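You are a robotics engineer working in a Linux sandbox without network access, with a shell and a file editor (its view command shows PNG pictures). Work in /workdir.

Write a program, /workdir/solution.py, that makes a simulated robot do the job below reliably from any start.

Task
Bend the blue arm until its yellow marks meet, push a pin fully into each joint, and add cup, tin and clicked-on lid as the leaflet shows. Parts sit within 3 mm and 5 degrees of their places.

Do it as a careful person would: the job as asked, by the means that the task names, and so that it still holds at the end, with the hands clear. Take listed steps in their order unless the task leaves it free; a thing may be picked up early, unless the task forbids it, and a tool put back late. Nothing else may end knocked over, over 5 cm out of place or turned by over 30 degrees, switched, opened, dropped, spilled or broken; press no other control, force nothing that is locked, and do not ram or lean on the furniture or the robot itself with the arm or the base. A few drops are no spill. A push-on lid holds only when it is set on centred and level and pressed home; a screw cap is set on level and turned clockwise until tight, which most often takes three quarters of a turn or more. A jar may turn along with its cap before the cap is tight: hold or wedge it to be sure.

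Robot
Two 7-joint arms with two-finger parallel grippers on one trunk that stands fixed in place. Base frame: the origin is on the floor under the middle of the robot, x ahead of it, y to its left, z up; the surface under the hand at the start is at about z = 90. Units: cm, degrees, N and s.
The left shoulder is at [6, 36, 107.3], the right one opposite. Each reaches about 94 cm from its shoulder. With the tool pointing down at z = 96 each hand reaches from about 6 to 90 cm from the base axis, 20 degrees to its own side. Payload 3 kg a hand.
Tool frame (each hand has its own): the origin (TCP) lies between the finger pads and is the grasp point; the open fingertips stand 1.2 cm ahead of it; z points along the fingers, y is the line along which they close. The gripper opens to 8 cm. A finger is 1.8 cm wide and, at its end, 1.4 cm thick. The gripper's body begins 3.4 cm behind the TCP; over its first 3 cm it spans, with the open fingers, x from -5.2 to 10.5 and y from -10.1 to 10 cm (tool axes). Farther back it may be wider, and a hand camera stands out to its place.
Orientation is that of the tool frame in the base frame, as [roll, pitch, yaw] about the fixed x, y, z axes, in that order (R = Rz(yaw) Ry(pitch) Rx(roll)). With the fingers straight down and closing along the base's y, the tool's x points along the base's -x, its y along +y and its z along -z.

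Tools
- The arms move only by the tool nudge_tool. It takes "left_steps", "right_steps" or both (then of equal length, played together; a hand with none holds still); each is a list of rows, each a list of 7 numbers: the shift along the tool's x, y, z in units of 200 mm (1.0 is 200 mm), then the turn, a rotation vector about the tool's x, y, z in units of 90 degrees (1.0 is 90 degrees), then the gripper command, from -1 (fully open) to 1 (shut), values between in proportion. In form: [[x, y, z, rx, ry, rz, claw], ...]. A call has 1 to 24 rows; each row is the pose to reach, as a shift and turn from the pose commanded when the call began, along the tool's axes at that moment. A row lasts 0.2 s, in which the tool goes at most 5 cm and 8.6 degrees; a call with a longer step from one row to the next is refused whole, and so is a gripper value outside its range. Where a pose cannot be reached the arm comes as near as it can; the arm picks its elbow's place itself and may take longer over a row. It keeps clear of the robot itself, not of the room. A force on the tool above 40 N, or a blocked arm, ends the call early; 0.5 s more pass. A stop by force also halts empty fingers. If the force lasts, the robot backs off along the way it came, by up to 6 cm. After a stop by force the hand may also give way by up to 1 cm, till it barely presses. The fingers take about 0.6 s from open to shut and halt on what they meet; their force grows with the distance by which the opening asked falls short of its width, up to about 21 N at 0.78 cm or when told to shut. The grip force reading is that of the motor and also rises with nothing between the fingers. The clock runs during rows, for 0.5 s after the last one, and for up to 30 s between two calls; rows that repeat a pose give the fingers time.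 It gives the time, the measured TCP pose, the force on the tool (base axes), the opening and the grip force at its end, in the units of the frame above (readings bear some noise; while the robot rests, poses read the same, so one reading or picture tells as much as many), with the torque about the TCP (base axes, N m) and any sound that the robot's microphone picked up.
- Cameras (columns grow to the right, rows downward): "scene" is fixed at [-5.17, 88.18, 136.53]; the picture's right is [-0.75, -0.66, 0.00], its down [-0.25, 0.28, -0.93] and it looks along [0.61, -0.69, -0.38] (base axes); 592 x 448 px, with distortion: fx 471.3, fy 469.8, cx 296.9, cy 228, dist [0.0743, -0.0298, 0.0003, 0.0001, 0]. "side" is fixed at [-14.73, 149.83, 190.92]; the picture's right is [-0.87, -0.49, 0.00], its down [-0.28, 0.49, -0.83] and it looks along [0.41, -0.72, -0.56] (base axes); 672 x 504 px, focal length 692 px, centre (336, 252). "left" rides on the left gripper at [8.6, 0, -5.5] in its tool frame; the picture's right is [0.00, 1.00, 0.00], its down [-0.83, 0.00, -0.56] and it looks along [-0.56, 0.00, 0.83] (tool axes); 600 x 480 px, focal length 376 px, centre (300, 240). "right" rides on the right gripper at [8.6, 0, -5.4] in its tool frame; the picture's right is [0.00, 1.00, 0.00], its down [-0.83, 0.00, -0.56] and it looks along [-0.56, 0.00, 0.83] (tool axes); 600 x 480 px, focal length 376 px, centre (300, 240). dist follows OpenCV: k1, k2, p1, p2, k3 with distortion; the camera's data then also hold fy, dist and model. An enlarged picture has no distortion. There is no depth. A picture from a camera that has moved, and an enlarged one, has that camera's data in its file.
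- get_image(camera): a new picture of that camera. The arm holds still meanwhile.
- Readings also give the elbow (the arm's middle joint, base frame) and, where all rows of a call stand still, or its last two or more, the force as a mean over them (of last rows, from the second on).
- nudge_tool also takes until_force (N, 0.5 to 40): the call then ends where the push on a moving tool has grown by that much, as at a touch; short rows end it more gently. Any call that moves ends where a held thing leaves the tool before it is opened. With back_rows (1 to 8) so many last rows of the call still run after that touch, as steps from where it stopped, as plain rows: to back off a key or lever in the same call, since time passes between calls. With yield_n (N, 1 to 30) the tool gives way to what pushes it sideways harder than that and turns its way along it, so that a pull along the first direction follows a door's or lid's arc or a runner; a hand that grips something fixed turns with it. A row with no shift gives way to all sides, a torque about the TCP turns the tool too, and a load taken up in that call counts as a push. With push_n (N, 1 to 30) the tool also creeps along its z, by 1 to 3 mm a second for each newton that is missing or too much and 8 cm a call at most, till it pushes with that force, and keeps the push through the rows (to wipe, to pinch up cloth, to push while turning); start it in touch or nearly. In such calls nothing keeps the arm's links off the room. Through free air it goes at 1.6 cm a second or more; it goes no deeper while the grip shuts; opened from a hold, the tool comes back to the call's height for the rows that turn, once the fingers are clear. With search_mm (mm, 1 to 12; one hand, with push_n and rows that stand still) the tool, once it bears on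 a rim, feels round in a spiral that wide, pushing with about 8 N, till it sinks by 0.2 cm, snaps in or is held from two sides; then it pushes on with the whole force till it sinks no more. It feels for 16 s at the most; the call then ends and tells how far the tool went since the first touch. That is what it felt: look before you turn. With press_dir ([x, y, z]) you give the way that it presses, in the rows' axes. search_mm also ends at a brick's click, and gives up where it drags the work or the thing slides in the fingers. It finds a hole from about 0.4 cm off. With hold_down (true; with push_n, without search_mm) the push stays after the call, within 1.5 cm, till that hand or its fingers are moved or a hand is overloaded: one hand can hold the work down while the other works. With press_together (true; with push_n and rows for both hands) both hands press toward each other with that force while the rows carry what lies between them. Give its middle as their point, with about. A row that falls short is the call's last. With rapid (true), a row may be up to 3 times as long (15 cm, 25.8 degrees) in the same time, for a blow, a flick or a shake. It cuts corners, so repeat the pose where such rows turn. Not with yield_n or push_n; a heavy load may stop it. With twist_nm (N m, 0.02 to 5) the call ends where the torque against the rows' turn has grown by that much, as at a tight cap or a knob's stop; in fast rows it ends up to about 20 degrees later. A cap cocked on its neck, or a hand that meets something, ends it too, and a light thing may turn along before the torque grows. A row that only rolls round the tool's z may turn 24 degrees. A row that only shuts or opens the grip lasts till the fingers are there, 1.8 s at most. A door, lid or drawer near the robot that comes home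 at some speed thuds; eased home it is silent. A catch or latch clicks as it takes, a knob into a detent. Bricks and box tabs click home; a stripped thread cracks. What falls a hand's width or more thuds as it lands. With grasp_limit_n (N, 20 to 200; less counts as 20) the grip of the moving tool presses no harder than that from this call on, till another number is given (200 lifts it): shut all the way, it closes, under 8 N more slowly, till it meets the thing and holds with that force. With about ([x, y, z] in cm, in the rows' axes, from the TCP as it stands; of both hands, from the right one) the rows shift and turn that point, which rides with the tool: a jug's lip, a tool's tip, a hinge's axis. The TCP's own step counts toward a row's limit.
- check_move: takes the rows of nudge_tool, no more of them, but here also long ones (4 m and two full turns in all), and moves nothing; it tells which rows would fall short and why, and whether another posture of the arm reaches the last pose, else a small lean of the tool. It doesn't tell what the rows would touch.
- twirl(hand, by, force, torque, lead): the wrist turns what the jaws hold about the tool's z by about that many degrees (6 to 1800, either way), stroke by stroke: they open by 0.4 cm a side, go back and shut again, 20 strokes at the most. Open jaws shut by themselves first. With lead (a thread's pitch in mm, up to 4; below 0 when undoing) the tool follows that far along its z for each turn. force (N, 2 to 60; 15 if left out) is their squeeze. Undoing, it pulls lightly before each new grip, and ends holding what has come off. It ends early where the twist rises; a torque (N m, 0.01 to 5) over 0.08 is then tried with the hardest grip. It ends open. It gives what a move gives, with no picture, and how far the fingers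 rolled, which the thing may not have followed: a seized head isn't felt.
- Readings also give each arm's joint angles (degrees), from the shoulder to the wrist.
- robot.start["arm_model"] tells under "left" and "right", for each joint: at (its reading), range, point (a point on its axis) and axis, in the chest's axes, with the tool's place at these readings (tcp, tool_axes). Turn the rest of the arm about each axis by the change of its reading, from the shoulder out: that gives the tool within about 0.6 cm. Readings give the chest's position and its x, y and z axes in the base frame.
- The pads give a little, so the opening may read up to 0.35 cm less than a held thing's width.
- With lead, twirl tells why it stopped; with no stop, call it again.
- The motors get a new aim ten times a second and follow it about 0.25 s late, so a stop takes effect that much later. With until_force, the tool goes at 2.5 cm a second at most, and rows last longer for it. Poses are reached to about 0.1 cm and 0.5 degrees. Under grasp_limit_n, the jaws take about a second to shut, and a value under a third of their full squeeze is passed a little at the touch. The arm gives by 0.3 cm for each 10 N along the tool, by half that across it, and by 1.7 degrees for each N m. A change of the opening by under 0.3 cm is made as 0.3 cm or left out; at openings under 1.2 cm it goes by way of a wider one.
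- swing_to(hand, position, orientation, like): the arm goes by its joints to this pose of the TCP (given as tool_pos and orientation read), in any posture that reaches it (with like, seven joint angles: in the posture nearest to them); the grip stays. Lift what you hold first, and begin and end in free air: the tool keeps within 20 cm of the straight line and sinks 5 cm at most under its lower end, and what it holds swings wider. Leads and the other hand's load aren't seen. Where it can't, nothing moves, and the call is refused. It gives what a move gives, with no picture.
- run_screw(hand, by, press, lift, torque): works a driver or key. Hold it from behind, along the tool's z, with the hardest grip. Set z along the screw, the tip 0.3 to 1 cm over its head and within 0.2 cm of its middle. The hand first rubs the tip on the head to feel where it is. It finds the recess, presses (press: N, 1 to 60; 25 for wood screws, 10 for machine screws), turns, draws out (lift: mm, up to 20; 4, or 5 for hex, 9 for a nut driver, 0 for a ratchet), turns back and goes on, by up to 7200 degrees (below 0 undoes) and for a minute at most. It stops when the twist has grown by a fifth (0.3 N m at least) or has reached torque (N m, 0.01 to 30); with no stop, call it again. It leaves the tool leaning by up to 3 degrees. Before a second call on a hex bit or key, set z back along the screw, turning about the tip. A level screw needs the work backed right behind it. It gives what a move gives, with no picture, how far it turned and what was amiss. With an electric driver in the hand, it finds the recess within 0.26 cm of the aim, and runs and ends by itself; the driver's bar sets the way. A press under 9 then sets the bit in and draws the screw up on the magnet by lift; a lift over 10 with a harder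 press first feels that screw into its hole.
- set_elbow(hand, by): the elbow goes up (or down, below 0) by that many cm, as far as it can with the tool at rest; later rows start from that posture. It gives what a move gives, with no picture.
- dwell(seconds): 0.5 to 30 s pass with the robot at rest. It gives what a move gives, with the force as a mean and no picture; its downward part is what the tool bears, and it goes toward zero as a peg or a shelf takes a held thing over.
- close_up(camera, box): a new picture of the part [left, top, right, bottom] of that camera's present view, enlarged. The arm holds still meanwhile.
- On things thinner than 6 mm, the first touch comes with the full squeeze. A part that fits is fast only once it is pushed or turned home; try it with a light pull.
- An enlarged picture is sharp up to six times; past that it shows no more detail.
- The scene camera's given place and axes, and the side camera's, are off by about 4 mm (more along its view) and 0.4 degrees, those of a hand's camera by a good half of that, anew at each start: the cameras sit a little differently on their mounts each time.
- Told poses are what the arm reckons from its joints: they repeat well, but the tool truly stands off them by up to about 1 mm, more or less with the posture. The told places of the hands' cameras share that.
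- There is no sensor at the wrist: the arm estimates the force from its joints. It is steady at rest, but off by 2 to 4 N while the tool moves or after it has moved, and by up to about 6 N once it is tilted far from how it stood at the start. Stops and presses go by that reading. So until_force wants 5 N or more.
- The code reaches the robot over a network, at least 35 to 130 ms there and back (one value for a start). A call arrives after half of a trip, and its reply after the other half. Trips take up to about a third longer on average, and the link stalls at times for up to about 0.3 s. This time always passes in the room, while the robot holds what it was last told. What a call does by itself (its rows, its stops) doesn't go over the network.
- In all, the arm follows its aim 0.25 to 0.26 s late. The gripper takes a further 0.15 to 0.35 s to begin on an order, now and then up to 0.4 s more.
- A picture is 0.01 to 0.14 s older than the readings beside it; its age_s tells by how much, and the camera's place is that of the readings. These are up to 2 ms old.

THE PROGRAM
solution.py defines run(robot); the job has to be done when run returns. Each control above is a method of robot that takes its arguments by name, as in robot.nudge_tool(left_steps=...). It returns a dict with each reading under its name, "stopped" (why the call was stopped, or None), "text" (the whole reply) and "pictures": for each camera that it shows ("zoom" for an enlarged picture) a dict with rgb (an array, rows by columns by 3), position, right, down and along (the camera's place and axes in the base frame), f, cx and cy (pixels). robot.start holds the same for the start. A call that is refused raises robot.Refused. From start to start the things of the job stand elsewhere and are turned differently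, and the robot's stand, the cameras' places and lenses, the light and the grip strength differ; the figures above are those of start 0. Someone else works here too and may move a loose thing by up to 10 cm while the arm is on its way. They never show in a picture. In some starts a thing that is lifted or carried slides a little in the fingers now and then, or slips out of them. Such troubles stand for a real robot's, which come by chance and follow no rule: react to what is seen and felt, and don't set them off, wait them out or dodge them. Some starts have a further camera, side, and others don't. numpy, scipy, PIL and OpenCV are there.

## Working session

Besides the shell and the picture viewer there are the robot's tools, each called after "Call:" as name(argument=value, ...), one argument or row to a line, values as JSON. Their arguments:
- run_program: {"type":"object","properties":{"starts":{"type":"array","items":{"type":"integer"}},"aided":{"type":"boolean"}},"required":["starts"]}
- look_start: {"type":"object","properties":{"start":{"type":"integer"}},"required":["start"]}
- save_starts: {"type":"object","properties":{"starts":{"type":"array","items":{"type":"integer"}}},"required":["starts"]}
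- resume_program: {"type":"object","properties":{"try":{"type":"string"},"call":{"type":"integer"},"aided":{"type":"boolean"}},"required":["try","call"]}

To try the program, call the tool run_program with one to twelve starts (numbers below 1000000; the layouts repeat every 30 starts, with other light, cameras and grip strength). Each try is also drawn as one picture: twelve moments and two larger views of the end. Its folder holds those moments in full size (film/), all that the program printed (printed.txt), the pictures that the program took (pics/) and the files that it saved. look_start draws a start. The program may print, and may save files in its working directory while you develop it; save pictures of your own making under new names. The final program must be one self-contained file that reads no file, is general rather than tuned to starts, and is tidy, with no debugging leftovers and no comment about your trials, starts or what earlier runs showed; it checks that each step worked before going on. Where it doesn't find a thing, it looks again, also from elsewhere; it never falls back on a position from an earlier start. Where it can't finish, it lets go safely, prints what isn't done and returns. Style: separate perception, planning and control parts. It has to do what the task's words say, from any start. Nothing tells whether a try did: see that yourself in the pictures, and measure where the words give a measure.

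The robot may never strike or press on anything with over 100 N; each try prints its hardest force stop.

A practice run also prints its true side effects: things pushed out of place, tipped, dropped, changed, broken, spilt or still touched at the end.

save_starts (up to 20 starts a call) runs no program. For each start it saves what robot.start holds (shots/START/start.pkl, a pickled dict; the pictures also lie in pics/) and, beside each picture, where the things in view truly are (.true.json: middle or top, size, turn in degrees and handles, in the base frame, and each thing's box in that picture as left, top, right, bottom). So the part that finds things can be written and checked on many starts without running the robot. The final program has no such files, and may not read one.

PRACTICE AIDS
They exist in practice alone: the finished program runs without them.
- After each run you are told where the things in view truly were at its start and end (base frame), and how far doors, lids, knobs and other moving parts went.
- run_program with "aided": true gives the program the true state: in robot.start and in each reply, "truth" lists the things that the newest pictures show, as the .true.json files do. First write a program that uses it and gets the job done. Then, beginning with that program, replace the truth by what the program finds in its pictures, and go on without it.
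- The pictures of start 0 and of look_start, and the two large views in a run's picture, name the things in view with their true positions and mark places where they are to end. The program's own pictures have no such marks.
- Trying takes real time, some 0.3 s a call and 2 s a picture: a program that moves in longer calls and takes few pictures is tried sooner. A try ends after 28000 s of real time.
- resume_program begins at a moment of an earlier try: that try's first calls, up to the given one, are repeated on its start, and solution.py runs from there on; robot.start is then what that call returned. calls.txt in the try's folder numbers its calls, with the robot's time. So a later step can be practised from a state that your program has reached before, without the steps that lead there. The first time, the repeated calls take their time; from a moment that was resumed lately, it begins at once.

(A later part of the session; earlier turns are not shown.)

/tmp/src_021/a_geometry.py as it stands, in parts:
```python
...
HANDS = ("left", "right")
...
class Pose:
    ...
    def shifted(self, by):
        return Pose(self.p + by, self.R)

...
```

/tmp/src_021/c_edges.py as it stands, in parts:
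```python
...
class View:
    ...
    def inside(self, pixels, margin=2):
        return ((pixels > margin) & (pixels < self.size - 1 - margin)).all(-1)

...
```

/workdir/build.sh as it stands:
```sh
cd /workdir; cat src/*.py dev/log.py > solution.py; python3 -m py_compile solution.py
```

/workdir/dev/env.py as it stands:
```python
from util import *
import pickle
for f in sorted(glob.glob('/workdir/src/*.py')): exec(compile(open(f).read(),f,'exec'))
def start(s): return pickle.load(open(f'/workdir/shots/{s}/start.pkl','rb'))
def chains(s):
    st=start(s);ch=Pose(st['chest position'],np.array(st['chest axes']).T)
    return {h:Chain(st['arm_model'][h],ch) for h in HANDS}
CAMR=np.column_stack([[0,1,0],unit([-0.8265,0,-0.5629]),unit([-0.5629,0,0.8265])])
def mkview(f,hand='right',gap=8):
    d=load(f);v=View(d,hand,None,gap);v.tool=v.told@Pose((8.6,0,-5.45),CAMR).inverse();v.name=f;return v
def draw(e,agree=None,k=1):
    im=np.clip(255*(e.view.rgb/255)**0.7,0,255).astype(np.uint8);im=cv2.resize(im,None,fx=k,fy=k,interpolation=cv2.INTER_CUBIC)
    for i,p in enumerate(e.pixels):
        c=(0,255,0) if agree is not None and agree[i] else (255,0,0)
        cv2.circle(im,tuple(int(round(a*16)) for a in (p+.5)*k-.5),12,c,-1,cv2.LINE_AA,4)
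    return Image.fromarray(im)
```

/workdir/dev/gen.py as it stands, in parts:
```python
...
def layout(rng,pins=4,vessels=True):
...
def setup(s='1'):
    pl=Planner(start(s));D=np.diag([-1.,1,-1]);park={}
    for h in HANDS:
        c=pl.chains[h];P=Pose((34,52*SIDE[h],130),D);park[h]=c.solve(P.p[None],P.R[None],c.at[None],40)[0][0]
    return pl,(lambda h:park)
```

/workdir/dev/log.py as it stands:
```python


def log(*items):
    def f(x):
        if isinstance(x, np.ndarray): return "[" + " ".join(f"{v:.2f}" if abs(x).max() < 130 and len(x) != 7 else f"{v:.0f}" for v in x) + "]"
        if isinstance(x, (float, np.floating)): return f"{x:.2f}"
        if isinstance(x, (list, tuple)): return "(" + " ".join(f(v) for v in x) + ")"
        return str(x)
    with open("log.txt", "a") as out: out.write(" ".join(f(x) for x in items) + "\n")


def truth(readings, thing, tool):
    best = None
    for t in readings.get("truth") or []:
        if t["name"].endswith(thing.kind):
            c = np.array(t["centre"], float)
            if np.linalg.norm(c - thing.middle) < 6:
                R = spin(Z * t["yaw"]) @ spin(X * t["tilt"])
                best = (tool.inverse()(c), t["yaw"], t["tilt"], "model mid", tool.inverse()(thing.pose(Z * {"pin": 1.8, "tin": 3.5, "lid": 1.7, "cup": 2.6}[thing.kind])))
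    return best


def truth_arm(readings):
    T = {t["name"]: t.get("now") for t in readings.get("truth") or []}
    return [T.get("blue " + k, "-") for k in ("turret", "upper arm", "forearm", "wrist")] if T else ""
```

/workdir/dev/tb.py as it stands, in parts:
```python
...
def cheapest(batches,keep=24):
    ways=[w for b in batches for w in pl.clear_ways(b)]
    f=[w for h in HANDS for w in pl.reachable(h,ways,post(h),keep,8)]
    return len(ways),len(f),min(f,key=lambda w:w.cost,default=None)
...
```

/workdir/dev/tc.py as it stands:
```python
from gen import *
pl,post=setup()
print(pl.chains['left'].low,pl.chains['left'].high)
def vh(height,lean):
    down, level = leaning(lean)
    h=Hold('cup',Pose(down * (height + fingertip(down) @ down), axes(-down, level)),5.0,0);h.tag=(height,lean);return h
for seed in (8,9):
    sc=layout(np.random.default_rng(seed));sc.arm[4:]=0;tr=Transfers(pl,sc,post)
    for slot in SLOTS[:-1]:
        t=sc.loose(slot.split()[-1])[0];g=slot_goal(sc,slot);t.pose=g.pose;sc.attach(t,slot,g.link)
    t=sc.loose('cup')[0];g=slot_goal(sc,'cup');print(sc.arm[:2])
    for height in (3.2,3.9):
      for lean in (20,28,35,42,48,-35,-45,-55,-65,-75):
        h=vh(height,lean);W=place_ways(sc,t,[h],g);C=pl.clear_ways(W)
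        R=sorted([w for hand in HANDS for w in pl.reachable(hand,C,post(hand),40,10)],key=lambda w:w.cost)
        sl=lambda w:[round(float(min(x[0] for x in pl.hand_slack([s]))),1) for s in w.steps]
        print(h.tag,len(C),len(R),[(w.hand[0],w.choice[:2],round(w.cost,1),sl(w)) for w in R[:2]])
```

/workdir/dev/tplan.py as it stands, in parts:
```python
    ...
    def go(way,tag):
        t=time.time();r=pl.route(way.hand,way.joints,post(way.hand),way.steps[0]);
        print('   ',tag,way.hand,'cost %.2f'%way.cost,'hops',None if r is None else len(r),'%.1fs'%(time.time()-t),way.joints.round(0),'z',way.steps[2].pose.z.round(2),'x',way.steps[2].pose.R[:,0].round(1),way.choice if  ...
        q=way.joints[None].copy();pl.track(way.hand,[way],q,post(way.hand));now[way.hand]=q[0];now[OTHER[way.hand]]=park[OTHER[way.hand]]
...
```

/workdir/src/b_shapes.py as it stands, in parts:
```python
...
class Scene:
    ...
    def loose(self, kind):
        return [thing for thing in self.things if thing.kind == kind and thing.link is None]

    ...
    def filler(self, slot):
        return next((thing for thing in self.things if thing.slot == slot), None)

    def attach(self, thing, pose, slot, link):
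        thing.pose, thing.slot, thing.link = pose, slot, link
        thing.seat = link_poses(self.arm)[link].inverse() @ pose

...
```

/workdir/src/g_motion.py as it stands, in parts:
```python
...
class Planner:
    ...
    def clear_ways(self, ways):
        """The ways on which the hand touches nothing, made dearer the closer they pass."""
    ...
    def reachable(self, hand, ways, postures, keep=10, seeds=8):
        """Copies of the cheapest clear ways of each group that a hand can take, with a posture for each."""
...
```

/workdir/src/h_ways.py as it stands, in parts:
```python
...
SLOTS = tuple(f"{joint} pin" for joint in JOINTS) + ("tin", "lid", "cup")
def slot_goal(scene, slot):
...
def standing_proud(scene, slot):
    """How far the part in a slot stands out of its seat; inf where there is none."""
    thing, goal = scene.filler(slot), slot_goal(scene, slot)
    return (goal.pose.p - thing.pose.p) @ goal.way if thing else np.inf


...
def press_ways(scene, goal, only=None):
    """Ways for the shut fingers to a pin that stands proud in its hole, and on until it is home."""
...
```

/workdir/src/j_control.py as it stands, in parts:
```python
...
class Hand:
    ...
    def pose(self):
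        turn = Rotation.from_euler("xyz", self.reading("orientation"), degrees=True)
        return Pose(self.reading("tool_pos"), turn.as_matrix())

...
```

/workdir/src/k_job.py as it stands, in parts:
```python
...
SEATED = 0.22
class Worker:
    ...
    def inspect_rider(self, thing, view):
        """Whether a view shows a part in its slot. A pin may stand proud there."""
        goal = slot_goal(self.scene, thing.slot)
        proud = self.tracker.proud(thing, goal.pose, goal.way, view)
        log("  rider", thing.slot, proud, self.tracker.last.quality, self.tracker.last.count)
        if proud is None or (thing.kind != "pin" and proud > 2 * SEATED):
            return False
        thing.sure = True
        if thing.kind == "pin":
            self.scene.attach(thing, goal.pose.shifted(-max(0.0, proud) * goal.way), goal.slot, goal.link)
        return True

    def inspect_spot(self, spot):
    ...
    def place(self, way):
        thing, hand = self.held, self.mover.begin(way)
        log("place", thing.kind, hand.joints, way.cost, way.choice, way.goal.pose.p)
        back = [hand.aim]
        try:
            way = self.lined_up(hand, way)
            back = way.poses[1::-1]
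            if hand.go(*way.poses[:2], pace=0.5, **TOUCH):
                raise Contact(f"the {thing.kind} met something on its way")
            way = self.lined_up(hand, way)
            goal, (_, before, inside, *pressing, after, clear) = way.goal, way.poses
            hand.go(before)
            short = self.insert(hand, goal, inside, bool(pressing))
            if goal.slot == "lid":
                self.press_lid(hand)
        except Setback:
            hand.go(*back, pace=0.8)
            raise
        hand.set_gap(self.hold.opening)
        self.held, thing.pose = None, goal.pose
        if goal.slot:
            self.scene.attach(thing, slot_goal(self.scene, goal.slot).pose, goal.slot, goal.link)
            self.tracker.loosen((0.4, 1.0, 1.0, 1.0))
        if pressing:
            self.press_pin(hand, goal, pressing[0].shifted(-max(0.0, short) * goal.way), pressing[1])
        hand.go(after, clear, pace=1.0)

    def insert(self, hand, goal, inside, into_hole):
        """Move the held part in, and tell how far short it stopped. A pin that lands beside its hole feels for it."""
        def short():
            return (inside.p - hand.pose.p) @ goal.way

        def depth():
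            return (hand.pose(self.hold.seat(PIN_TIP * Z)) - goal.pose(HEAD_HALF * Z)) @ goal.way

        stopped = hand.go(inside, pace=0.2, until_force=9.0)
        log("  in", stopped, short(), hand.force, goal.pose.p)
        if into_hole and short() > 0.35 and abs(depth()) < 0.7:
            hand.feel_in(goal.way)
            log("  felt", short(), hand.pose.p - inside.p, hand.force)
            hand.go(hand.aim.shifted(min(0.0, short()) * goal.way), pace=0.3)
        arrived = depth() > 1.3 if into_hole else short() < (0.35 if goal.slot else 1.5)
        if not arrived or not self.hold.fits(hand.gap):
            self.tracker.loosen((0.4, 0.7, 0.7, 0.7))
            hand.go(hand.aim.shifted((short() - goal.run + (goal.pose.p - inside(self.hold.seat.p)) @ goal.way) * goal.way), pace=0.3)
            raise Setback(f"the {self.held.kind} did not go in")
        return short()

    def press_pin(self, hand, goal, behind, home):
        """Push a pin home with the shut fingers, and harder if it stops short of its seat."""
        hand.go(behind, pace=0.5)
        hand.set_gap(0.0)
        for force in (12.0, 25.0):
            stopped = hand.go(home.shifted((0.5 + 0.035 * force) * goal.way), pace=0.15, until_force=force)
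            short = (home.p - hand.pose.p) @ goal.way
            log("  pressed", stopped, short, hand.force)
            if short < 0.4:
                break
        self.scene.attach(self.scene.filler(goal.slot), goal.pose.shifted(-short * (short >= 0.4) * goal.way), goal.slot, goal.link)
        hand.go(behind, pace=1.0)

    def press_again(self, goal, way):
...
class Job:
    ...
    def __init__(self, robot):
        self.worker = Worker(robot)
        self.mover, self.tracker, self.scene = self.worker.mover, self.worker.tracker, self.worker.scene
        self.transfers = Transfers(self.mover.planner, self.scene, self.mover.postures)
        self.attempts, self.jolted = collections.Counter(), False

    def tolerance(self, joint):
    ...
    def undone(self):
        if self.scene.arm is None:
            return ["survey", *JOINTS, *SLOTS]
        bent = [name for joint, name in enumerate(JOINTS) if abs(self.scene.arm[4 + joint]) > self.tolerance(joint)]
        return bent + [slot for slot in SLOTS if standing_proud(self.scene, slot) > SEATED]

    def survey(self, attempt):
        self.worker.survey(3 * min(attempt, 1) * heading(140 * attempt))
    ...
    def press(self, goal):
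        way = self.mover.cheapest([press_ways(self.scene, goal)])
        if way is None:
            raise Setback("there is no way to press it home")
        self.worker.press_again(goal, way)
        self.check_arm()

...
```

```bash
cd /workdir && python3 - <<'E'
s=open('/workdir/src/k_job.py').read()
def rep(a,b):
    global s
    assert s.count(a)==1,(a,s.count(a))
    s=s.replace(a,b)
rep('''            hand.go(before)
            short = self.insert(hand, goal, inside, bool(pressing))
''','''            short = self.insert(hand, goal, before, inside, bool(pressing))
''')
rep("def insert(self, hand, goal, inside, into_hole):","def insert(self, hand, goal, before, inside, into_hole):")
rep('''        stopped = hand.go(inside, pace=0.2, until_force=9.0)
''','''        hand.go(before)
        stopped = hand.go(inside, pace=0.2, until_force=9.0)
''')
rep("hand.go(hand.aim.shifted((short() - goal.run + (goal.pose.p - inside(self.hold.seat.p)) @ goal.way) * goal.way), pace=0.3)","hand.go(hand.aim.shifted((before.p - hand.aim.p) @ goal.way * goal.way), pace=0.3)")
rep('''        self.scene.attach(self.scene.filler(goal.slot), goal.pose.shifted(-short * (short >= 0.4) * goal.way), goal.slot, goal.link)
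        hand.go(behind, pace=1.0)
''','''        self.seat(self.scene.filler(goal.slot), goal.slot, short if short >= 0.4 else 0.0)
        hand.go(behind, pace=1.0)
''')
rep('''            self.scene.attach(thing, goal.pose.shifted(-max(0.0, proud) * goal.way), goal.slot, goal.link)
        return True
''','''            self.seat(thing, thing.slot, max(0.0, proud))
        return True

    def seat(self, thing, slot, proud=0.0):
        goal = slot_goal(self.scene, slot)
        self.scene.attach(thing, goal.pose.shifted(-proud * goal.way), slot, goal.link)
''')
rep('''            self.scene.attach(thing, slot_goal(self.scene, goal.slot).pose, goal.slot, goal.link)
''','''            self.seat(thing, goal.slot)
''')
rep('''        return bent + [slot for slot in SLOTS if standing_proud(self.scene, slot) > SEATED]
''','''        return bent + [slot for slot in SLOTS
                       if standing_proud(self.scene, slot) > (SEATED if self.presses[slot] < 3 else 3 * SEATED)]
''')
rep('''        self.attempts, self.jolted = collections.Counter(), False
''','''        self.attempts, self.presses, self.jolted = collections.Counter(), collections.Counter(), False
''')
rep('''        way = self.mover.cheapest([press_ways(self.scene, goal)])
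''','''        self.presses[goal.slot] += 1
        way = self.mover.cheapest([press_ways(self.scene, goal)])
''')
open('/workdir/src/k_job.py','w').write(s)
E
sh build.sh; cat dev/tplan.py dev/tb.py dev/tscene.py
```

```text
from env import *
import time
os.chdir('/workdir')
from tab import things
exec(open('/workdir/dev/tscene.py').read())
for s in sys.argv[1:]:
    st=start(s);pl=Planner(st);sc=truth_scene(things(s))
    D=np.diag([-1.,1,-1]);park={}
    for h in HANDS:
        c=pl.chains[h];P=Pose((34,52*SIDE[h],128),D);park[h]=c.solve(P.p[None],P.R[None],c.at[None],40)[0][0]
    now=dict(park)
    post=lambda h:{h:now[h],OTHER[h]:park[OTHER[h]]}
    print('== start',s,sc.arm[:2])
    def go(way,tag):
        t=time.time();r=pl.route(way.hand,way.joints,post(way.hand),way.steps[0]);
        print('   ',tag,way.hand,'cost %.2f'%way.cost,'hops',None if r is None else len(r),'%.1fs'%(time.time()-t),way.joints.round(0),'z',way.steps[2].pose.z.round(2),'x',way.steps[2].pose.R[:,0].round(1),way.choice if isinstance(way.choice,tuple) else '',(way.hold.seat.z.round(2),way.hold.width) if hasattr(way,'hold') else '')
        q=way.joints[None].copy();pl.track(way.hand,[way],q,post(way.hand));now[way.hand]=q[0];now[OTHER[way.hand]]=park[OTHER[way.hand]]
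    for j in range(4):
        t=time.time();ways=[w for g in GRIPS[j] for w in pl.clear_ways(bend_ways(sc,j,g))];f=sorted([w for h in HANDS for w in pl.reachable(h,ways,post(h),24)],key=lambda w:w.cost)
        print(' bend',j,len(ways),len(f),'%.1fs'%(time.time()-t))
        if f: go(f[0],'bend')
        sc.arm[4+j]=0
    tr=Transfers(pl,sc,post)
    for kind,gf in [(slot.split()[-1],lambda slot=slot:slot_goal(sc,slot)) for slot in SLOTS]:
        for k in range(3):
            t=time.time();pair=tr.plan(sc.loose(kind),gf());print(' ',kind,'%.1fs'%(time.time()-t),'NONE!!!!!!' if not pair else pair[0].thing.pose.p.round(0))
            if not pair: break
            go(pair[0],'pick');go(pair[1],'place' if pair[1].goal.link is not None else 'lay  ')
            th=pair[0].thing;th.pose=pair[1].goal.pose
            if kind=='lid' and pair[1].goal.slot:
                sc.attach(th,'lid',4);sc.set_arm(np.r_[sc.arm[:5],4,4,4])
                for j in (1,2,3):
                    ways=[w for g in GRIPS[j] for w in pl.clear_ways(bend_ways(sc,j,g))];f=sorted([w for h in HANDS for w in pl.reachable(h,ways,post(h),24)],key=lambda w:w.cost)
                    print(' rebend',j,len(ways),len(f),'' if f else 'NONE!!!!!!')
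                    if f: go(f[0],'bend')
                    sc.set_arm(with_angle(sc.arm,j,0))
                break
            if pair[1].goal.link is not None: sc.attach(th,pair[1].goal.slot,pair[1].goal.link);break
from gen import *
pl,post=setup()
def cheapest(batches,keep=24):
    ways=[w for b in batches for w in pl.clear_ways(b)]
    f=[w for h in HANDS for w in pl.reachable(h,ways,post(h),keep,8)]
    return len(ways),len(f),min(f,key=lambda w:w.cost,default=None)
for seed in range(int(sys.argv[1]),int(sys.argv[2])):
    sc=layout(np.random.default_rng(seed));txt='';bad=False
    for j in range(4):
        n,m,w=cheapest([bend_ways(sc,j,g) for g in GRIPS[j]]);txt+=f' | {n},{m} '+('%.1f'%w.cost if w else 'NONE');bad|=w is None
        sc.set_arm(with_angle(sc.arm,j,0))
    tr=Transfers(pl,sc,post)
    for slot in ('tin','lid','cup'):
        t=sc.loose(slot)[0];g=slot_goal(sc,slot);F,U=tr.finals(t,g);d=tr.cheapest(tr.picks([t],U),F)
        txt+=f' | {slot} {len(F)} '+('%.1f'%(d[0].cost+d[1].cost) if d else 'none/%d'%len(tr.picks([t],HOLDS[slot])))
        t.pose=g.pose;sc.attach(t,slot,g.link)
        if slot=='lid':
            sc.set_arm(np.r_[sc.arm[:5],4,4,4])
            for j in (1,2,3):
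                n,m,w=cheapest([bend_ways(sc,j,g) for g in GRIPS[j]]);txt+=f' | {n},{m} '+('%.1f'%w.cost if w else 'NONE');sc.set_arm(with_angle(sc.arm,j,0))
    print(seed,sc.arm[:2],txt,flush=True)
def truth_scene(truth):
    sc=Scene();T={}
    for t in truth:
        n=t['name'];c=np.array(t['centre'],float)
        T[n]=t
        if 'pin holder' in n: sc.furniture['holder']=(HOLDER,Pose(c-2*Z,spin(Z*t['yaw'])))
        elif 'leaflet' in n:
            R=spin(Z*(t['yaw']+90));sc.furniture['leaflet']=(LEAFLET,Pose(vec(c[0],c[1],90)-R@X*9.6,R))
        elif 'locking pin' in n:
            u=heading(t['yaw']+90);sc.things.append(Thing('pin',frame_on(c-1.8*u,u)))
        else:
            for k in ('tin','lid','cup'):
                if n.endswith(k): sc.things.append(Thing(k,frame_on(vec(c[0],c[1],90),Z)))
    p=T['blue turret']['pivot']
    sc.arm=vec(p[0],p[1],90,0,*[T['blue '+k]['now'] for k in ('turret','upper arm','forearm','wrist')])
    return sc
```

```bash
cd /workdir/dev && sed -i "s/sc.attach(th,'lid',4)/sc.attach(th,th.pose,'lid',4)/; s/sc.attach(th,pair\[1\].goal.slot/sc.attach(th,th.pose,pair[1].goal.slot/" tplan.py && sed -i "s/sc.attach(t,slot,g.link)/sc.attach(t,t.pose,slot,g.link)/" tb.py tc.py && cat >> env.py <<'E'
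def log(*a): pass
E
cat > tr.py <<'E'
from gen import *
pl,post=setup()
for seed in range(6):
    sc=layout(np.random.default_rng(seed));sc.arm[4:]=0
    for slot in SLOTS:
        t=sc.loose(slot.split()[-1])[0];g=slot_goal(sc,slot);sc.attach(t,g.pose,slot,g.link)
    txt=''
    for slot in SLOTS[:4]:
        t=sc.filler(slot);g=slot_goal(sc,slot)
        for proud in (0.4,1.6):
            sc.attach(t,g.pose.shifted(-proud*g.way),slot,g.link)
            ways=pl.clear_ways(press_ways(sc,g));f=sorted([w for h in HANDS for w in pl.reachable(h,ways,post(h),24,8)],key=lambda w:w.cost)
            txt+=f' | {len(ways)},{len(f)} '+('%.1f %s'%(f[0].cost,f[0].choice) if f else 'NONE')
        sc.attach(t,g.pose,slot,g.link)
    print(txt)
E
(OMP_NUM_THREADS=1 python3 tr.py; OMP_NUM_THREADS=1 python3 tb.py 0 24 | cut -c1-200) > /tmp/a.txt & OMP_NUM_THREADS=1 timeout 560 python3 tplan.py 0 1 2 3 4 5 6 7 8 9 10 11 > /tmp/b.txt; wait; cat /tmp/a.txt; grep -c . /tmp/b.txt; grep "==\|NONE\|hops None\|lay " /tmp/b.txt | cut -c1-60
```

```text
 | 32,34 1.9 (45, 75) | 40,33 1.9 (45, 75) | 178,45 1.3 (0, 45) | 178,44 1.3 (0, 30) | 374,48 1.3 (0, 30) | 374,48 1.3 (0, 45) | 212,45 1.3 (0, 30) | 212,47 1.3 (0, 15)
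 | 32,36 1.9 (45, 75) | 40,34 1.9 (45, 75) | 178,44 1.3 (0, 30) | 178,41 1.3 (0, 30) | 374,43 1.2 (0, 30) | 374,39 1.2 (0, 30) | 212,42 1.3 (0, 30) | 212,42 1.3 (0, 345)
 | 32,39 1.9 (45, 75) | 40,37 2.0 (45, 75) | 178,45 1.3 (0, 15) | 178,45 1.3 (0, 15) | 374,48 1.3 (0, 30) | 374,48 1.3 (0, 45) | 212,43 1.3 (0, 345) | 212,43 1.3 (0, 345)
 | 32,44 1.8 (45, 75) | 40,45 1.9 (45, 75) | 178,44 1.3 (0, 0) | 178,43 1.3 (0, 15) | 374,48 1.3 (0, 330) | 374,48 1.3 (0, 345) | 212,44 1.3 (0, 330) | 212,47 1.3 (0, 315)
 | 32,24 1.8 (45, 75) | 40,24 1.9 (45, 75) | 178,33 1.3 (0, 30) | 178,32 1.3 (0, 45) | 374,48 1.3 (0, 60) | 374,48 1.3 (0, 30) | 212,44 1.3 (0, 30) | 212,45 1.3 (0, 30)
 | 32,29 1.8 (45, 75) | 40,29 1.9 (45, 75) | 178,43 1.3 (0, 15) | 178,44 1.3 (0, 45) | 374,48 1.3 (0, 45) | 374,47 1.3 (0, 45) | 212,46 1.3 (0, 15) | 212,47 1.3 (0, 30)
0 [63.5 13.5]  | 54,22 2.1 | 27,24 0.7 | 27,7 1.6 | 18,18 1.4 | tin 16 2.3 | lid 16 3.4 | 19,19 1.0 | 7,7 1.6 | 14,9 4.9 | cup 6 5.8
1 [58.5 13.5]  | 54,52 1.0 | 27,24 0.7 | 27,18 0.9 | 48,19 0.9 | tin 16 2.5 | lid 16 3.3 | 19,19 1.0 | 7,7 1.6 | 14,9 4.8 | cup 6 5.7
2 [63.5  3.5]  | 54,30 2.1 | 27,24 0.7 | 27,20 0.9 | 19,19 2.0 | tin 13 2.2 | lid 15 3.4 | 19,19 1.0 | 7,7 1.5 | 13,10 4.2 | cup 6 5.7
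3 [63.5 -1.5]  | 54,34 2.1 | 27,24 0.7 | 27,22 0.8 | 52,20 0.9 | tin 10 2.5 | lid 15 3.3 | 19,19 1.0 | 7,7 1.5 | 14,8 4.8 | cup 6 5.7
4 [63.5 23.5]  | 54,23 2.1 | 27,24 0.7 | 27,4 2.3 | 35,30 1.0 | tin 16 2.3 | lid 16 3.5 | 19,19 1.0 | 7,12 1.6 | 12,10 4.9 | cup 6 5.8
5 [63.5 18.5]  | 54,23 2.1 | 27,24 0.7 | 27,8 1.6 | 52,24 0.9 | tin 16 2.5 | lid 16 3.4 | 19,19 1.0 | 7,7 1.6 | 14,14 4.2 | cup 6 5.8
6 [58.5 13.5]  | 54,50 1.0 | 27,24 0.7 | 27,16 0.9 | 41,22 0.9 | tin 16 2.2 | lid 16 3.3 | 19,19 1.0 | 7,7 1.6 | 14,12 4.2 | cup 6 5.8
7 [63.5 13.5]  | 54,21 2.1 | 27,24 0.7 | 27,8 1.6 | 41,20 0.9 | tin 16 2.2 | lid 16 3.6 | 19,19 1.0 | 7,7 1.6 | 14,7 4.9 | cup 6 5.8
8 [63.5  3.5]  | 54,29 2.1 | 27,24 0.7 | 27,20 0.9 | 43,24 0.9 | tin 13 2.2 | lid 15 3.3 | 19,19 1.0 | 7,7 1.5 | 14,10 4.2 | cup 6 5.7
9 [58.5 23.5]  | 54,25 2.1 | 27,24 0.7 | 27,27 0.8 | 16,27 1.7 | tin 16 2.3 | lid 16 3.5 | 19,19 0.9 | 7,13 1.6 | 14,7 4.8 | cup 6 5.7
10 [63.5 23.5]  | 54,23 2.1 | 27,24 0.7 | 27,4 2.3 | 36,22 1.5 | tin 16 2.3 | lid 16 3.6 | 19,19 1.0 | 7,12 1.6 | 12,14 4.2 | cup 6 5.8
11 [58.5 -1.5]  | 54,62 1.0 | 27,24 0.7 | 27,23 0.8 | 44,23 0.9 | tin 13 2.8 | lid 15 3.6 | 19,19 1.0 | 7,7 1.5 | 11,8 4.4 | cup 6 6.0
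12 [63.5  3.5]  | 54,28 2.1 | 27,24 0.7 | 27,20 0.9 | 40,21 0.9 | tin 13 2.1 | lid 15 3.3 | 19,19 1.0 | 7,7 1.5 | 11,11 4.5 | cup 6 5.8
13 [63.5 23.5]  | 54,23 2.1 | 27,24 0.7 | 27,4 2.3 | 38,29 1.0 | tin 16 2.3 | lid 16 3.4 | 19,19 1.0 | 7,12 1.6 | 12,14 4.2 | cup 6 5.8
14 [58.5 18.5]  | 54,23 2.1 | 27,24 0.7 | 27,8 1.6 | 33,31 1.5 | tin 16 2.2 | lid 16 3.3 | 19,19 0.9 | 7,12 1.6 | 14,8 4.5 | cup 6 5.7
15 [63.5 18.5]  | 54,20 2.1 | 27,24 0.7 | 27,8 1.6 | 28,27 1.7 | tin 16 2.2 | lid 16 3.4 | 19,19 1.0 | 7,7 1.6 | 10,11 4.6 | cup 6 5.8
16 [63.5 13.5]  | 54,22 2.1 | 27,24 0.7 | 27,8 1.6 | 48,18 0.9 | tin 16 2.2 | lid 16 3.7 | 19,19 1.0 | 7,7 1.6 | 14,12 4.2 | cup 6 5.8
17 [63.5 23.5]  | 54,23 2.1 | 27,24 0.7 | 27,5 2.3 | 49,27 1.0 | tin 16 2.4 | lid 16 3.4 | 19,19 1.0 | 7,12 1.6 | 14,9 4.9 | cup 6 5.8
18 [63.5  8.5]  | 54,23 2.1 | 27,24 0.7 | 27,14 1.3 | 41,24 1.0 | tin 15 2.3 | lid 15 3.3 | 19,19 1.0 | 7,7 1.6 | 14,8 4.8 | cup 6 5.7
19 [63.5  8.5]  | 54,22 2.1 | 27,24 0.7 | 27,14 1.3 | 41,21 0.9 | tin 15 2.2 | lid 15 3.3 | 19,19 1.0 | 7,7 1.6 | 14,6 4.8 | cup 6 5.7
20 [63.5  3.5]  | 54,25 2.1 | 27,23 0.7 | 27,20 0.9 | 45,22 0.9 | tin 13 2.1 | lid 15 3.6 | 19,19 1.0 | 7,7 1.5 | 14,8 5.4 | cup 6 5.8
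21 [58.5 18.5]  | 54,24 2.1 | 27,24 0.7 | 27,11 1.6 | 16,21 2.6 | tin 16 2.7 | lid 16 3.5 | 19,19 0.9 | 7,12 1.6 | 11,11 4.5 | cup 6 5.7
22 [63.5  8.5]  | 54,23 2.1 | 27,24 0.7 | 27,14 1.3 | 27,24 0.9 | tin 15 2.2 | lid 15 3.8 | 19,19 1.0 | 7,7 1.6 | 14,10 4.2 | cup 6 5.8
23 [58.5 18.5]  | 54,24 2.1 | 27,24 0.7 | 27,9 1.6 | 15,21 2.1 | tin 16 2.2 | lid 16 3.8 | 19,19 0.9 | 7,12 1.6 | 13,8 5.2 | cup 6 5.7
464
== start 0 [58.5 18.5]
    lay   left cost 3.62 hops 2 0.3s [ 104.  -38.  -64.  144
  pin 0.7s NONE!!!!!!
== start 1 [63.5  8.5]
== start 2 [63.5  8.5]
    lay   left cost 3.47 hops 1 0.0s [ -1. -13.  37. 143.  1
== start 3 [63.5  3.5]
    lay   left cost 4.18 hops 1 0.0s [ 15. -13.  -3. 143. -1
== start 4 [63.5 23.5]
    lay   left cost 3.99 hops 2 0.3s [-17.  -2.  15. 131.  -
== start 5 [58.5 -1.5]
    lay   left cost 4.00 hops 2 0.2s [ 34. -15.   2. 147.   
    lay   left cost 3.48 hops 2 0.1s [ 30. -10.  -6. 139.  1
    lay   right cost 3.60 hops 1 0.0s [ 33.  11.  19. 119.  
== start 6 [63.5 -1.5]
  pin 0.8s NONE!!!!!!
== start 7 [63.5  3.5]
    lay   left cost 3.79 hops 2 0.2s [ 30.   2.   9. 127.  1
== start 8 [58.5 13.5]
    lay   left cost 3.95 hops 1 0.0s [ 12. -16.   1. 146. -1
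== start 9 [58.5 18.5]
    lay   left cost 4.80 hops 2 0.4s [-11. -31.  52. 150.  3
== start 10 [58.5 -1.5]
    lay   right cost 3.85 hops 1 0.0s [ 49.  21.  11. 103.  
== start 11 [58.5  3.5]
    lay   left cost 3.82 hops 1 0.0s [ 21.  -8.  -1. 138.  1
```

```bash
cd /workdir && sh build.sh && python3 -c "import ast;ast.parse(open('solution.py').read())"
```

```text
(no output)
```

Call:
run_program(
  starts=[0,5,6,7],
  aided=true,
)

```text
start 0: the program ran to its end; ended at 690 s after 317 calls; force stops 0; side effects: none; picture: runs/028_start0/film.png
truly, at the start (base frame, cm): red locking pin middle [48.0, 55.5, 90.8], turned 44.0 degrees; red locking pin middle [64.1, 44.1, 90.8], turned 178.0 degrees; red locking pin middle [59.4, 33.7, 90.8], turned 0.0 degrees; red locking pin middle [50.5, -4.6, 90.8], turned -49.0 degrees; small shaker tin middle [46.9, -13.7, 93.5], turned -75.0 degrees; small orange cup middle [44.6, -31.4, 92.6], turned 42.0 degrees; small shaker lid middle [55.5, -18.7, 91.7], turned 108.0 degrees; blue wrist middle [70.9, -5.6, 105.1], turned to 45.0 degrees (shut -45.0, open 75.0); blue forearm middle [69.1, 2.4, 108.7], turned to -60.0 degrees (shut -90.0, open 15.0); pin holder middle [55.0, 41.0, 92.0], turned -90.0 degrees; blue upper arm middle [60.6, 12.4, 105.8], turned to 30.0 degrees (shut -30.0, open 45.0); blue turret middle [59.0, 18.8, 96.9], turned to 30.0 degrees (shut -45.0, open 60.0); leaflet middle [79.7, 41.4, 103.3], turned -98.0 degrees
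truly, at the end (base frame, cm): red locking pin middle [55.5, 23.2, 94.1], turned 57.0 degrees; red locking pin middle [57.3, 13.4, 118.3], turned -90.0 degrees; red locking pin middle [63.1, 34.5, 90.8], turned -165.0 degrees; red locking pin middle [57.2, 18.8, 102.3], turned -90.0 degrees; small shaker tin middle [46.9, -13.7, 93.5], turned -75.0 degrees; small orange cup middle [44.6, -31.4, 92.6], turned 42.0 degrees; small shaker lid middle [55.5, -18.7, 91.7], turned 108.0 degrees; pin holder middle [55.0, 41.0, 92.0], turned -90.0 degrees
truly, parts that move: blue wrist turns from -45 (shut) to 75 (open) degrees: 45 at the start, -0.2 to 45 on the way, 0.1 at the end; blue forearm turns from -90 (shut) to 15 (open) degrees: -60 at the start, -60 to 0.3 on the way, 0.2 at the end; blue upper arm turns from -30 (shut) to 45 (open) degrees: 30 at the start, -0.4 to 30.1 on the way, -0.3 at the end; blue turret turns from -45 (shut) to 60 (open) degrees: 30 at the start, 0.3 to 30.6 on the way, 1.1 at the end
Elbow pin: the pin slipped out of the fingers.
Not done: elbow pin, wrist pin, tin, lid, cup.

start 5: the program ran to its end; ended at 1223 s after 602 calls; force stops 0; side effects: none; picture: runs/028_start5/film.png
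truly, at the start (base frame, cm): red locking pin middle [71.1, 10.8, 90.8], turned 107.0 degrees; red locking pin middle [52.4, 7.6, 91.1], turned 163.0 degrees; red locking pin middle [42.3, -4.2, 90.8], turned 35.0 degrees; red locking pin middle [70.2, 20.0, 90.8], turned 55.0 degrees; small shaker tin middle [65.9, -29.9, 93.5], turned 95.0 degrees; small orange cup middle [56.6, -40.3, 92.6], turned -55.0 degrees; small shaker lid middle [65.9, -38.6, 91.7], turned 166.0 degrees; blue upper arm middle [60.6, -7.6, 105.8], turned to 30.0 degrees (shut -30.0, open 45.0); blue wrist middle [70.9, -25.6, 105.1], turned to 45.0 degrees (shut -45.0, open 75.0); blue turret middle [59.0, -1.2, 96.9], turned to 30.0 degrees (shut -45.0, open 60.0); blue forearm middle [69.1, -17.6, 108.7], turned to -60.0 degrees (shut -90.0, open 15.0); pin holder middle [55.0, 21.0, 92.0], turned -90.0 degrees; leaflet middle [88.0, 14.3, 103.3], turned -84.0 degrees
truly, at the end (base frame, cm): red locking pin middle [57.2, -1.2, 102.4], turned -89.0 degrees; red locking pin middle [57.4, -15.5, 106.6], turned -91.0 degrees; red locking pin middle [57.3, -7.0, 118.1], turned -89.0 degrees; red locking pin middle [55.5, 3.2, 94.1], turned 102.0 degrees; small shaker tin middle [57.7, -22.2, 104.6], turned 133.0 degrees; small orange cup middle [52.7, -14.9, 93.4], turned -129.0 degrees; small shaker lid middle [57.7, -22.3, 109.0], turned 174.0 degrees
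truly, parts that move: blue upper arm turns from -30 (shut) to 45 (open) degrees: 30 at the start, -0.2 to 30.1 on the way, 1.1 at the end; blue wrist turns from -45 (shut) to 75 (open) degrees: 45 at the start, -0.9 to 45.1 on the way, -0 at the end; blue turret turns from -45 (shut) to 60 (open) degrees: 30 at the start, -0.2 to 30.2 on the way, 1 at the end; blue forearm turns from -90 (shut) to 15 (open) degrees: -60 at the start, -60 to 4.6 on the way, -0 at the end
Wrist pin: a swing was stopped: stopped (left hand): the held thing left the tool; the commanded pose is now the measured one.
Wrist pin: the pin slipped out of the fingers.
Not done: elbow pin, wrist pin.

start 6: the program ran to its end; ended at 921 s after 433 calls; force stops 0; side effects: none; picture: runs/028_start6/film.png
truly, at the start (base frame, cm): red locking pin middle [44.0, 1.0, 90.8], turned -57.0 degrees; red locking pin middle [37.7, 16.7, 90.8], turned 137.0 degrees; red locking pin middle [73.6, -0.4, 90.8], turned 167.0 degrees; red locking pin middle [46.2, -10.3, 90.8], turned 42.0 degrees; small shaker tin middle [67.6, -49.0, 93.5], turned 66.0 degrees; small orange cup middle [50.4, -33.0, 92.6], turned -144.0 degrees; small shaker lid middle [71.6, -36.9, 91.7], turned -157.0 degrees; blue upper arm middle [65.6, -7.6, 105.8], turned to 30.0 degrees (shut -30.0, open 45.0); blue turret middle [64.0, -1.2, 96.9], turned to 30.0 degrees (shut -45.0, open 60.0); pin holder middle [60.0, 21.0, 92.0], turned -90.0 degrees; blue forearm middle [74.1, -17.6, 108.7], turned to -60.0 degrees (shut -90.0, open 15.0); blue wrist middle [75.9, -25.6, 105.1], turned to 45.0 degrees (shut -45.0, open 75.0); leaflet middle [90.1, 20.7, 103.3], turned -82.0 degrees
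truly, at the end (base frame, cm): red locking pin middle [60.6, 3.2, 94.1], turned 57.0 degrees; red locking pin middle [62.1, -1.2, 102.4], turned -91.0 degrees; red locking pin middle [62.4, -15.4, 106.7], turned -89.0 degrees; red locking pin middle [62.3, -6.9, 118.2], turned -88.0 degrees; small shaker tin middle [62.7, -22.0, 104.8], turned 43.0 degrees; small orange cup middle [57.7, -15.0, 93.4], turned 126.0 degrees; small shaker lid middle [62.7, -22.0, 109.1], turned -136.0 degrees
truly, parts that move: blue upper arm turns from -30 (shut) to 45 (open) degrees: 30 at the start, -0.3 to 30.2 on the way, 0.6 at the end; blue turret turns from -45 (shut) to 60 (open) degrees: 30 at the start, -0.3 to 30.3 on the way, 1 at the end; blue forearm turns from -90 (shut) to 15 (open) degrees: -60 at the start, -60 to 4.6 on the way, 0.2 at the end; blue wrist turns from -45 (shut) to 75 (open) degrees: 45 at the start, -0.2 to 45.1 on the way, 0 at the end
Done.

start 7: the program ran to its end; ended at 1005 s after 484 calls; force stops 0; side effects: none; picture: runs/028_start7/film.png
truly, at the start (base frame, cm): red locking pin middle [46.7, 6.1, 90.8], turned -21.0 degrees; red locking pin middle [61.9, 16.4, 90.8], turned 80.0 degrees; red locking pin middle [60.4, 40.9, 90.8], turned 69.0 degrees; red locking pin middle [41.7, 31.5, 90.8], turned -53.0 degrees; small shaker tin middle [60.2, -25.8, 93.5], turned -130.0 degrees; small orange cup middle [66.8, -41.0, 92.6], turned -48.0 degrees; small shaker lid middle [70.8, -31.9, 91.7], turned -55.0 degrees; blue upper arm middle [65.6, -2.6, 105.8], turned to 30.0 degrees (shut -30.0, open 45.0); blue forearm middle [74.1, -12.6, 108.7], turned to -60.0 degrees (shut -90.0, open 15.0);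 blue turret middle [64.0, 3.8, 96.9], turned to 30.0 degrees (shut -45.0, open 60.0); blue wrist middle [75.9, -20.6, 105.1], turned to 45.0 degrees (shut -45.0, open 75.0); pin holder middle [62.0, 26.0, 92.0], turned -81.0 degrees; leaflet middle [83.1, 28.0, 103.3], turned -81.0 degrees
truly, at the end (base frame, cm): red locking pin middle [62.2, 3.8, 102.4], turned -89.0 degrees; red locking pin middle [62.4, -10.4, 106.7], turned -89.0 degrees; red locking pin middle [62.3, -1.9, 118.2], turned -89.0 degrees; red locking pin middle [60.5, 8.2, 94.1], turned 35.0 degrees; small shaker tin middle [62.7, -17.1, 104.7], turned -130.0 degrees; small orange cup middle [57.7, -9.9, 93.4], turned -62.0 degrees; small shaker lid middle [62.7, -17.2, 109.1], turned -40.0 degrees
truly, parts that move: blue upper arm turns from -30 (shut) to 45 (open) degrees: 30 at the start, -0.1 to 30.2 on the way, 0.6 at the end; blue forearm turns from -90 (shut) to 15 (open) degrees: -60 at the start, -60 to 4.4 on the way, 0.3 at the end; blue turret turns from -45 (shut) to 60 (open) degrees: 30 at the start, 0 to 30.3 on the way, 1.1 at the end; blue wrist turns from -45 (shut) to 75 (open) degrees: 45 at the start, -0.8 to 45 on the way, 0.1 at the end
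Wrist pin: the way is no longer free.
Cup: the way is no longer free.
Cup: the way is no longer free.
Done.
```

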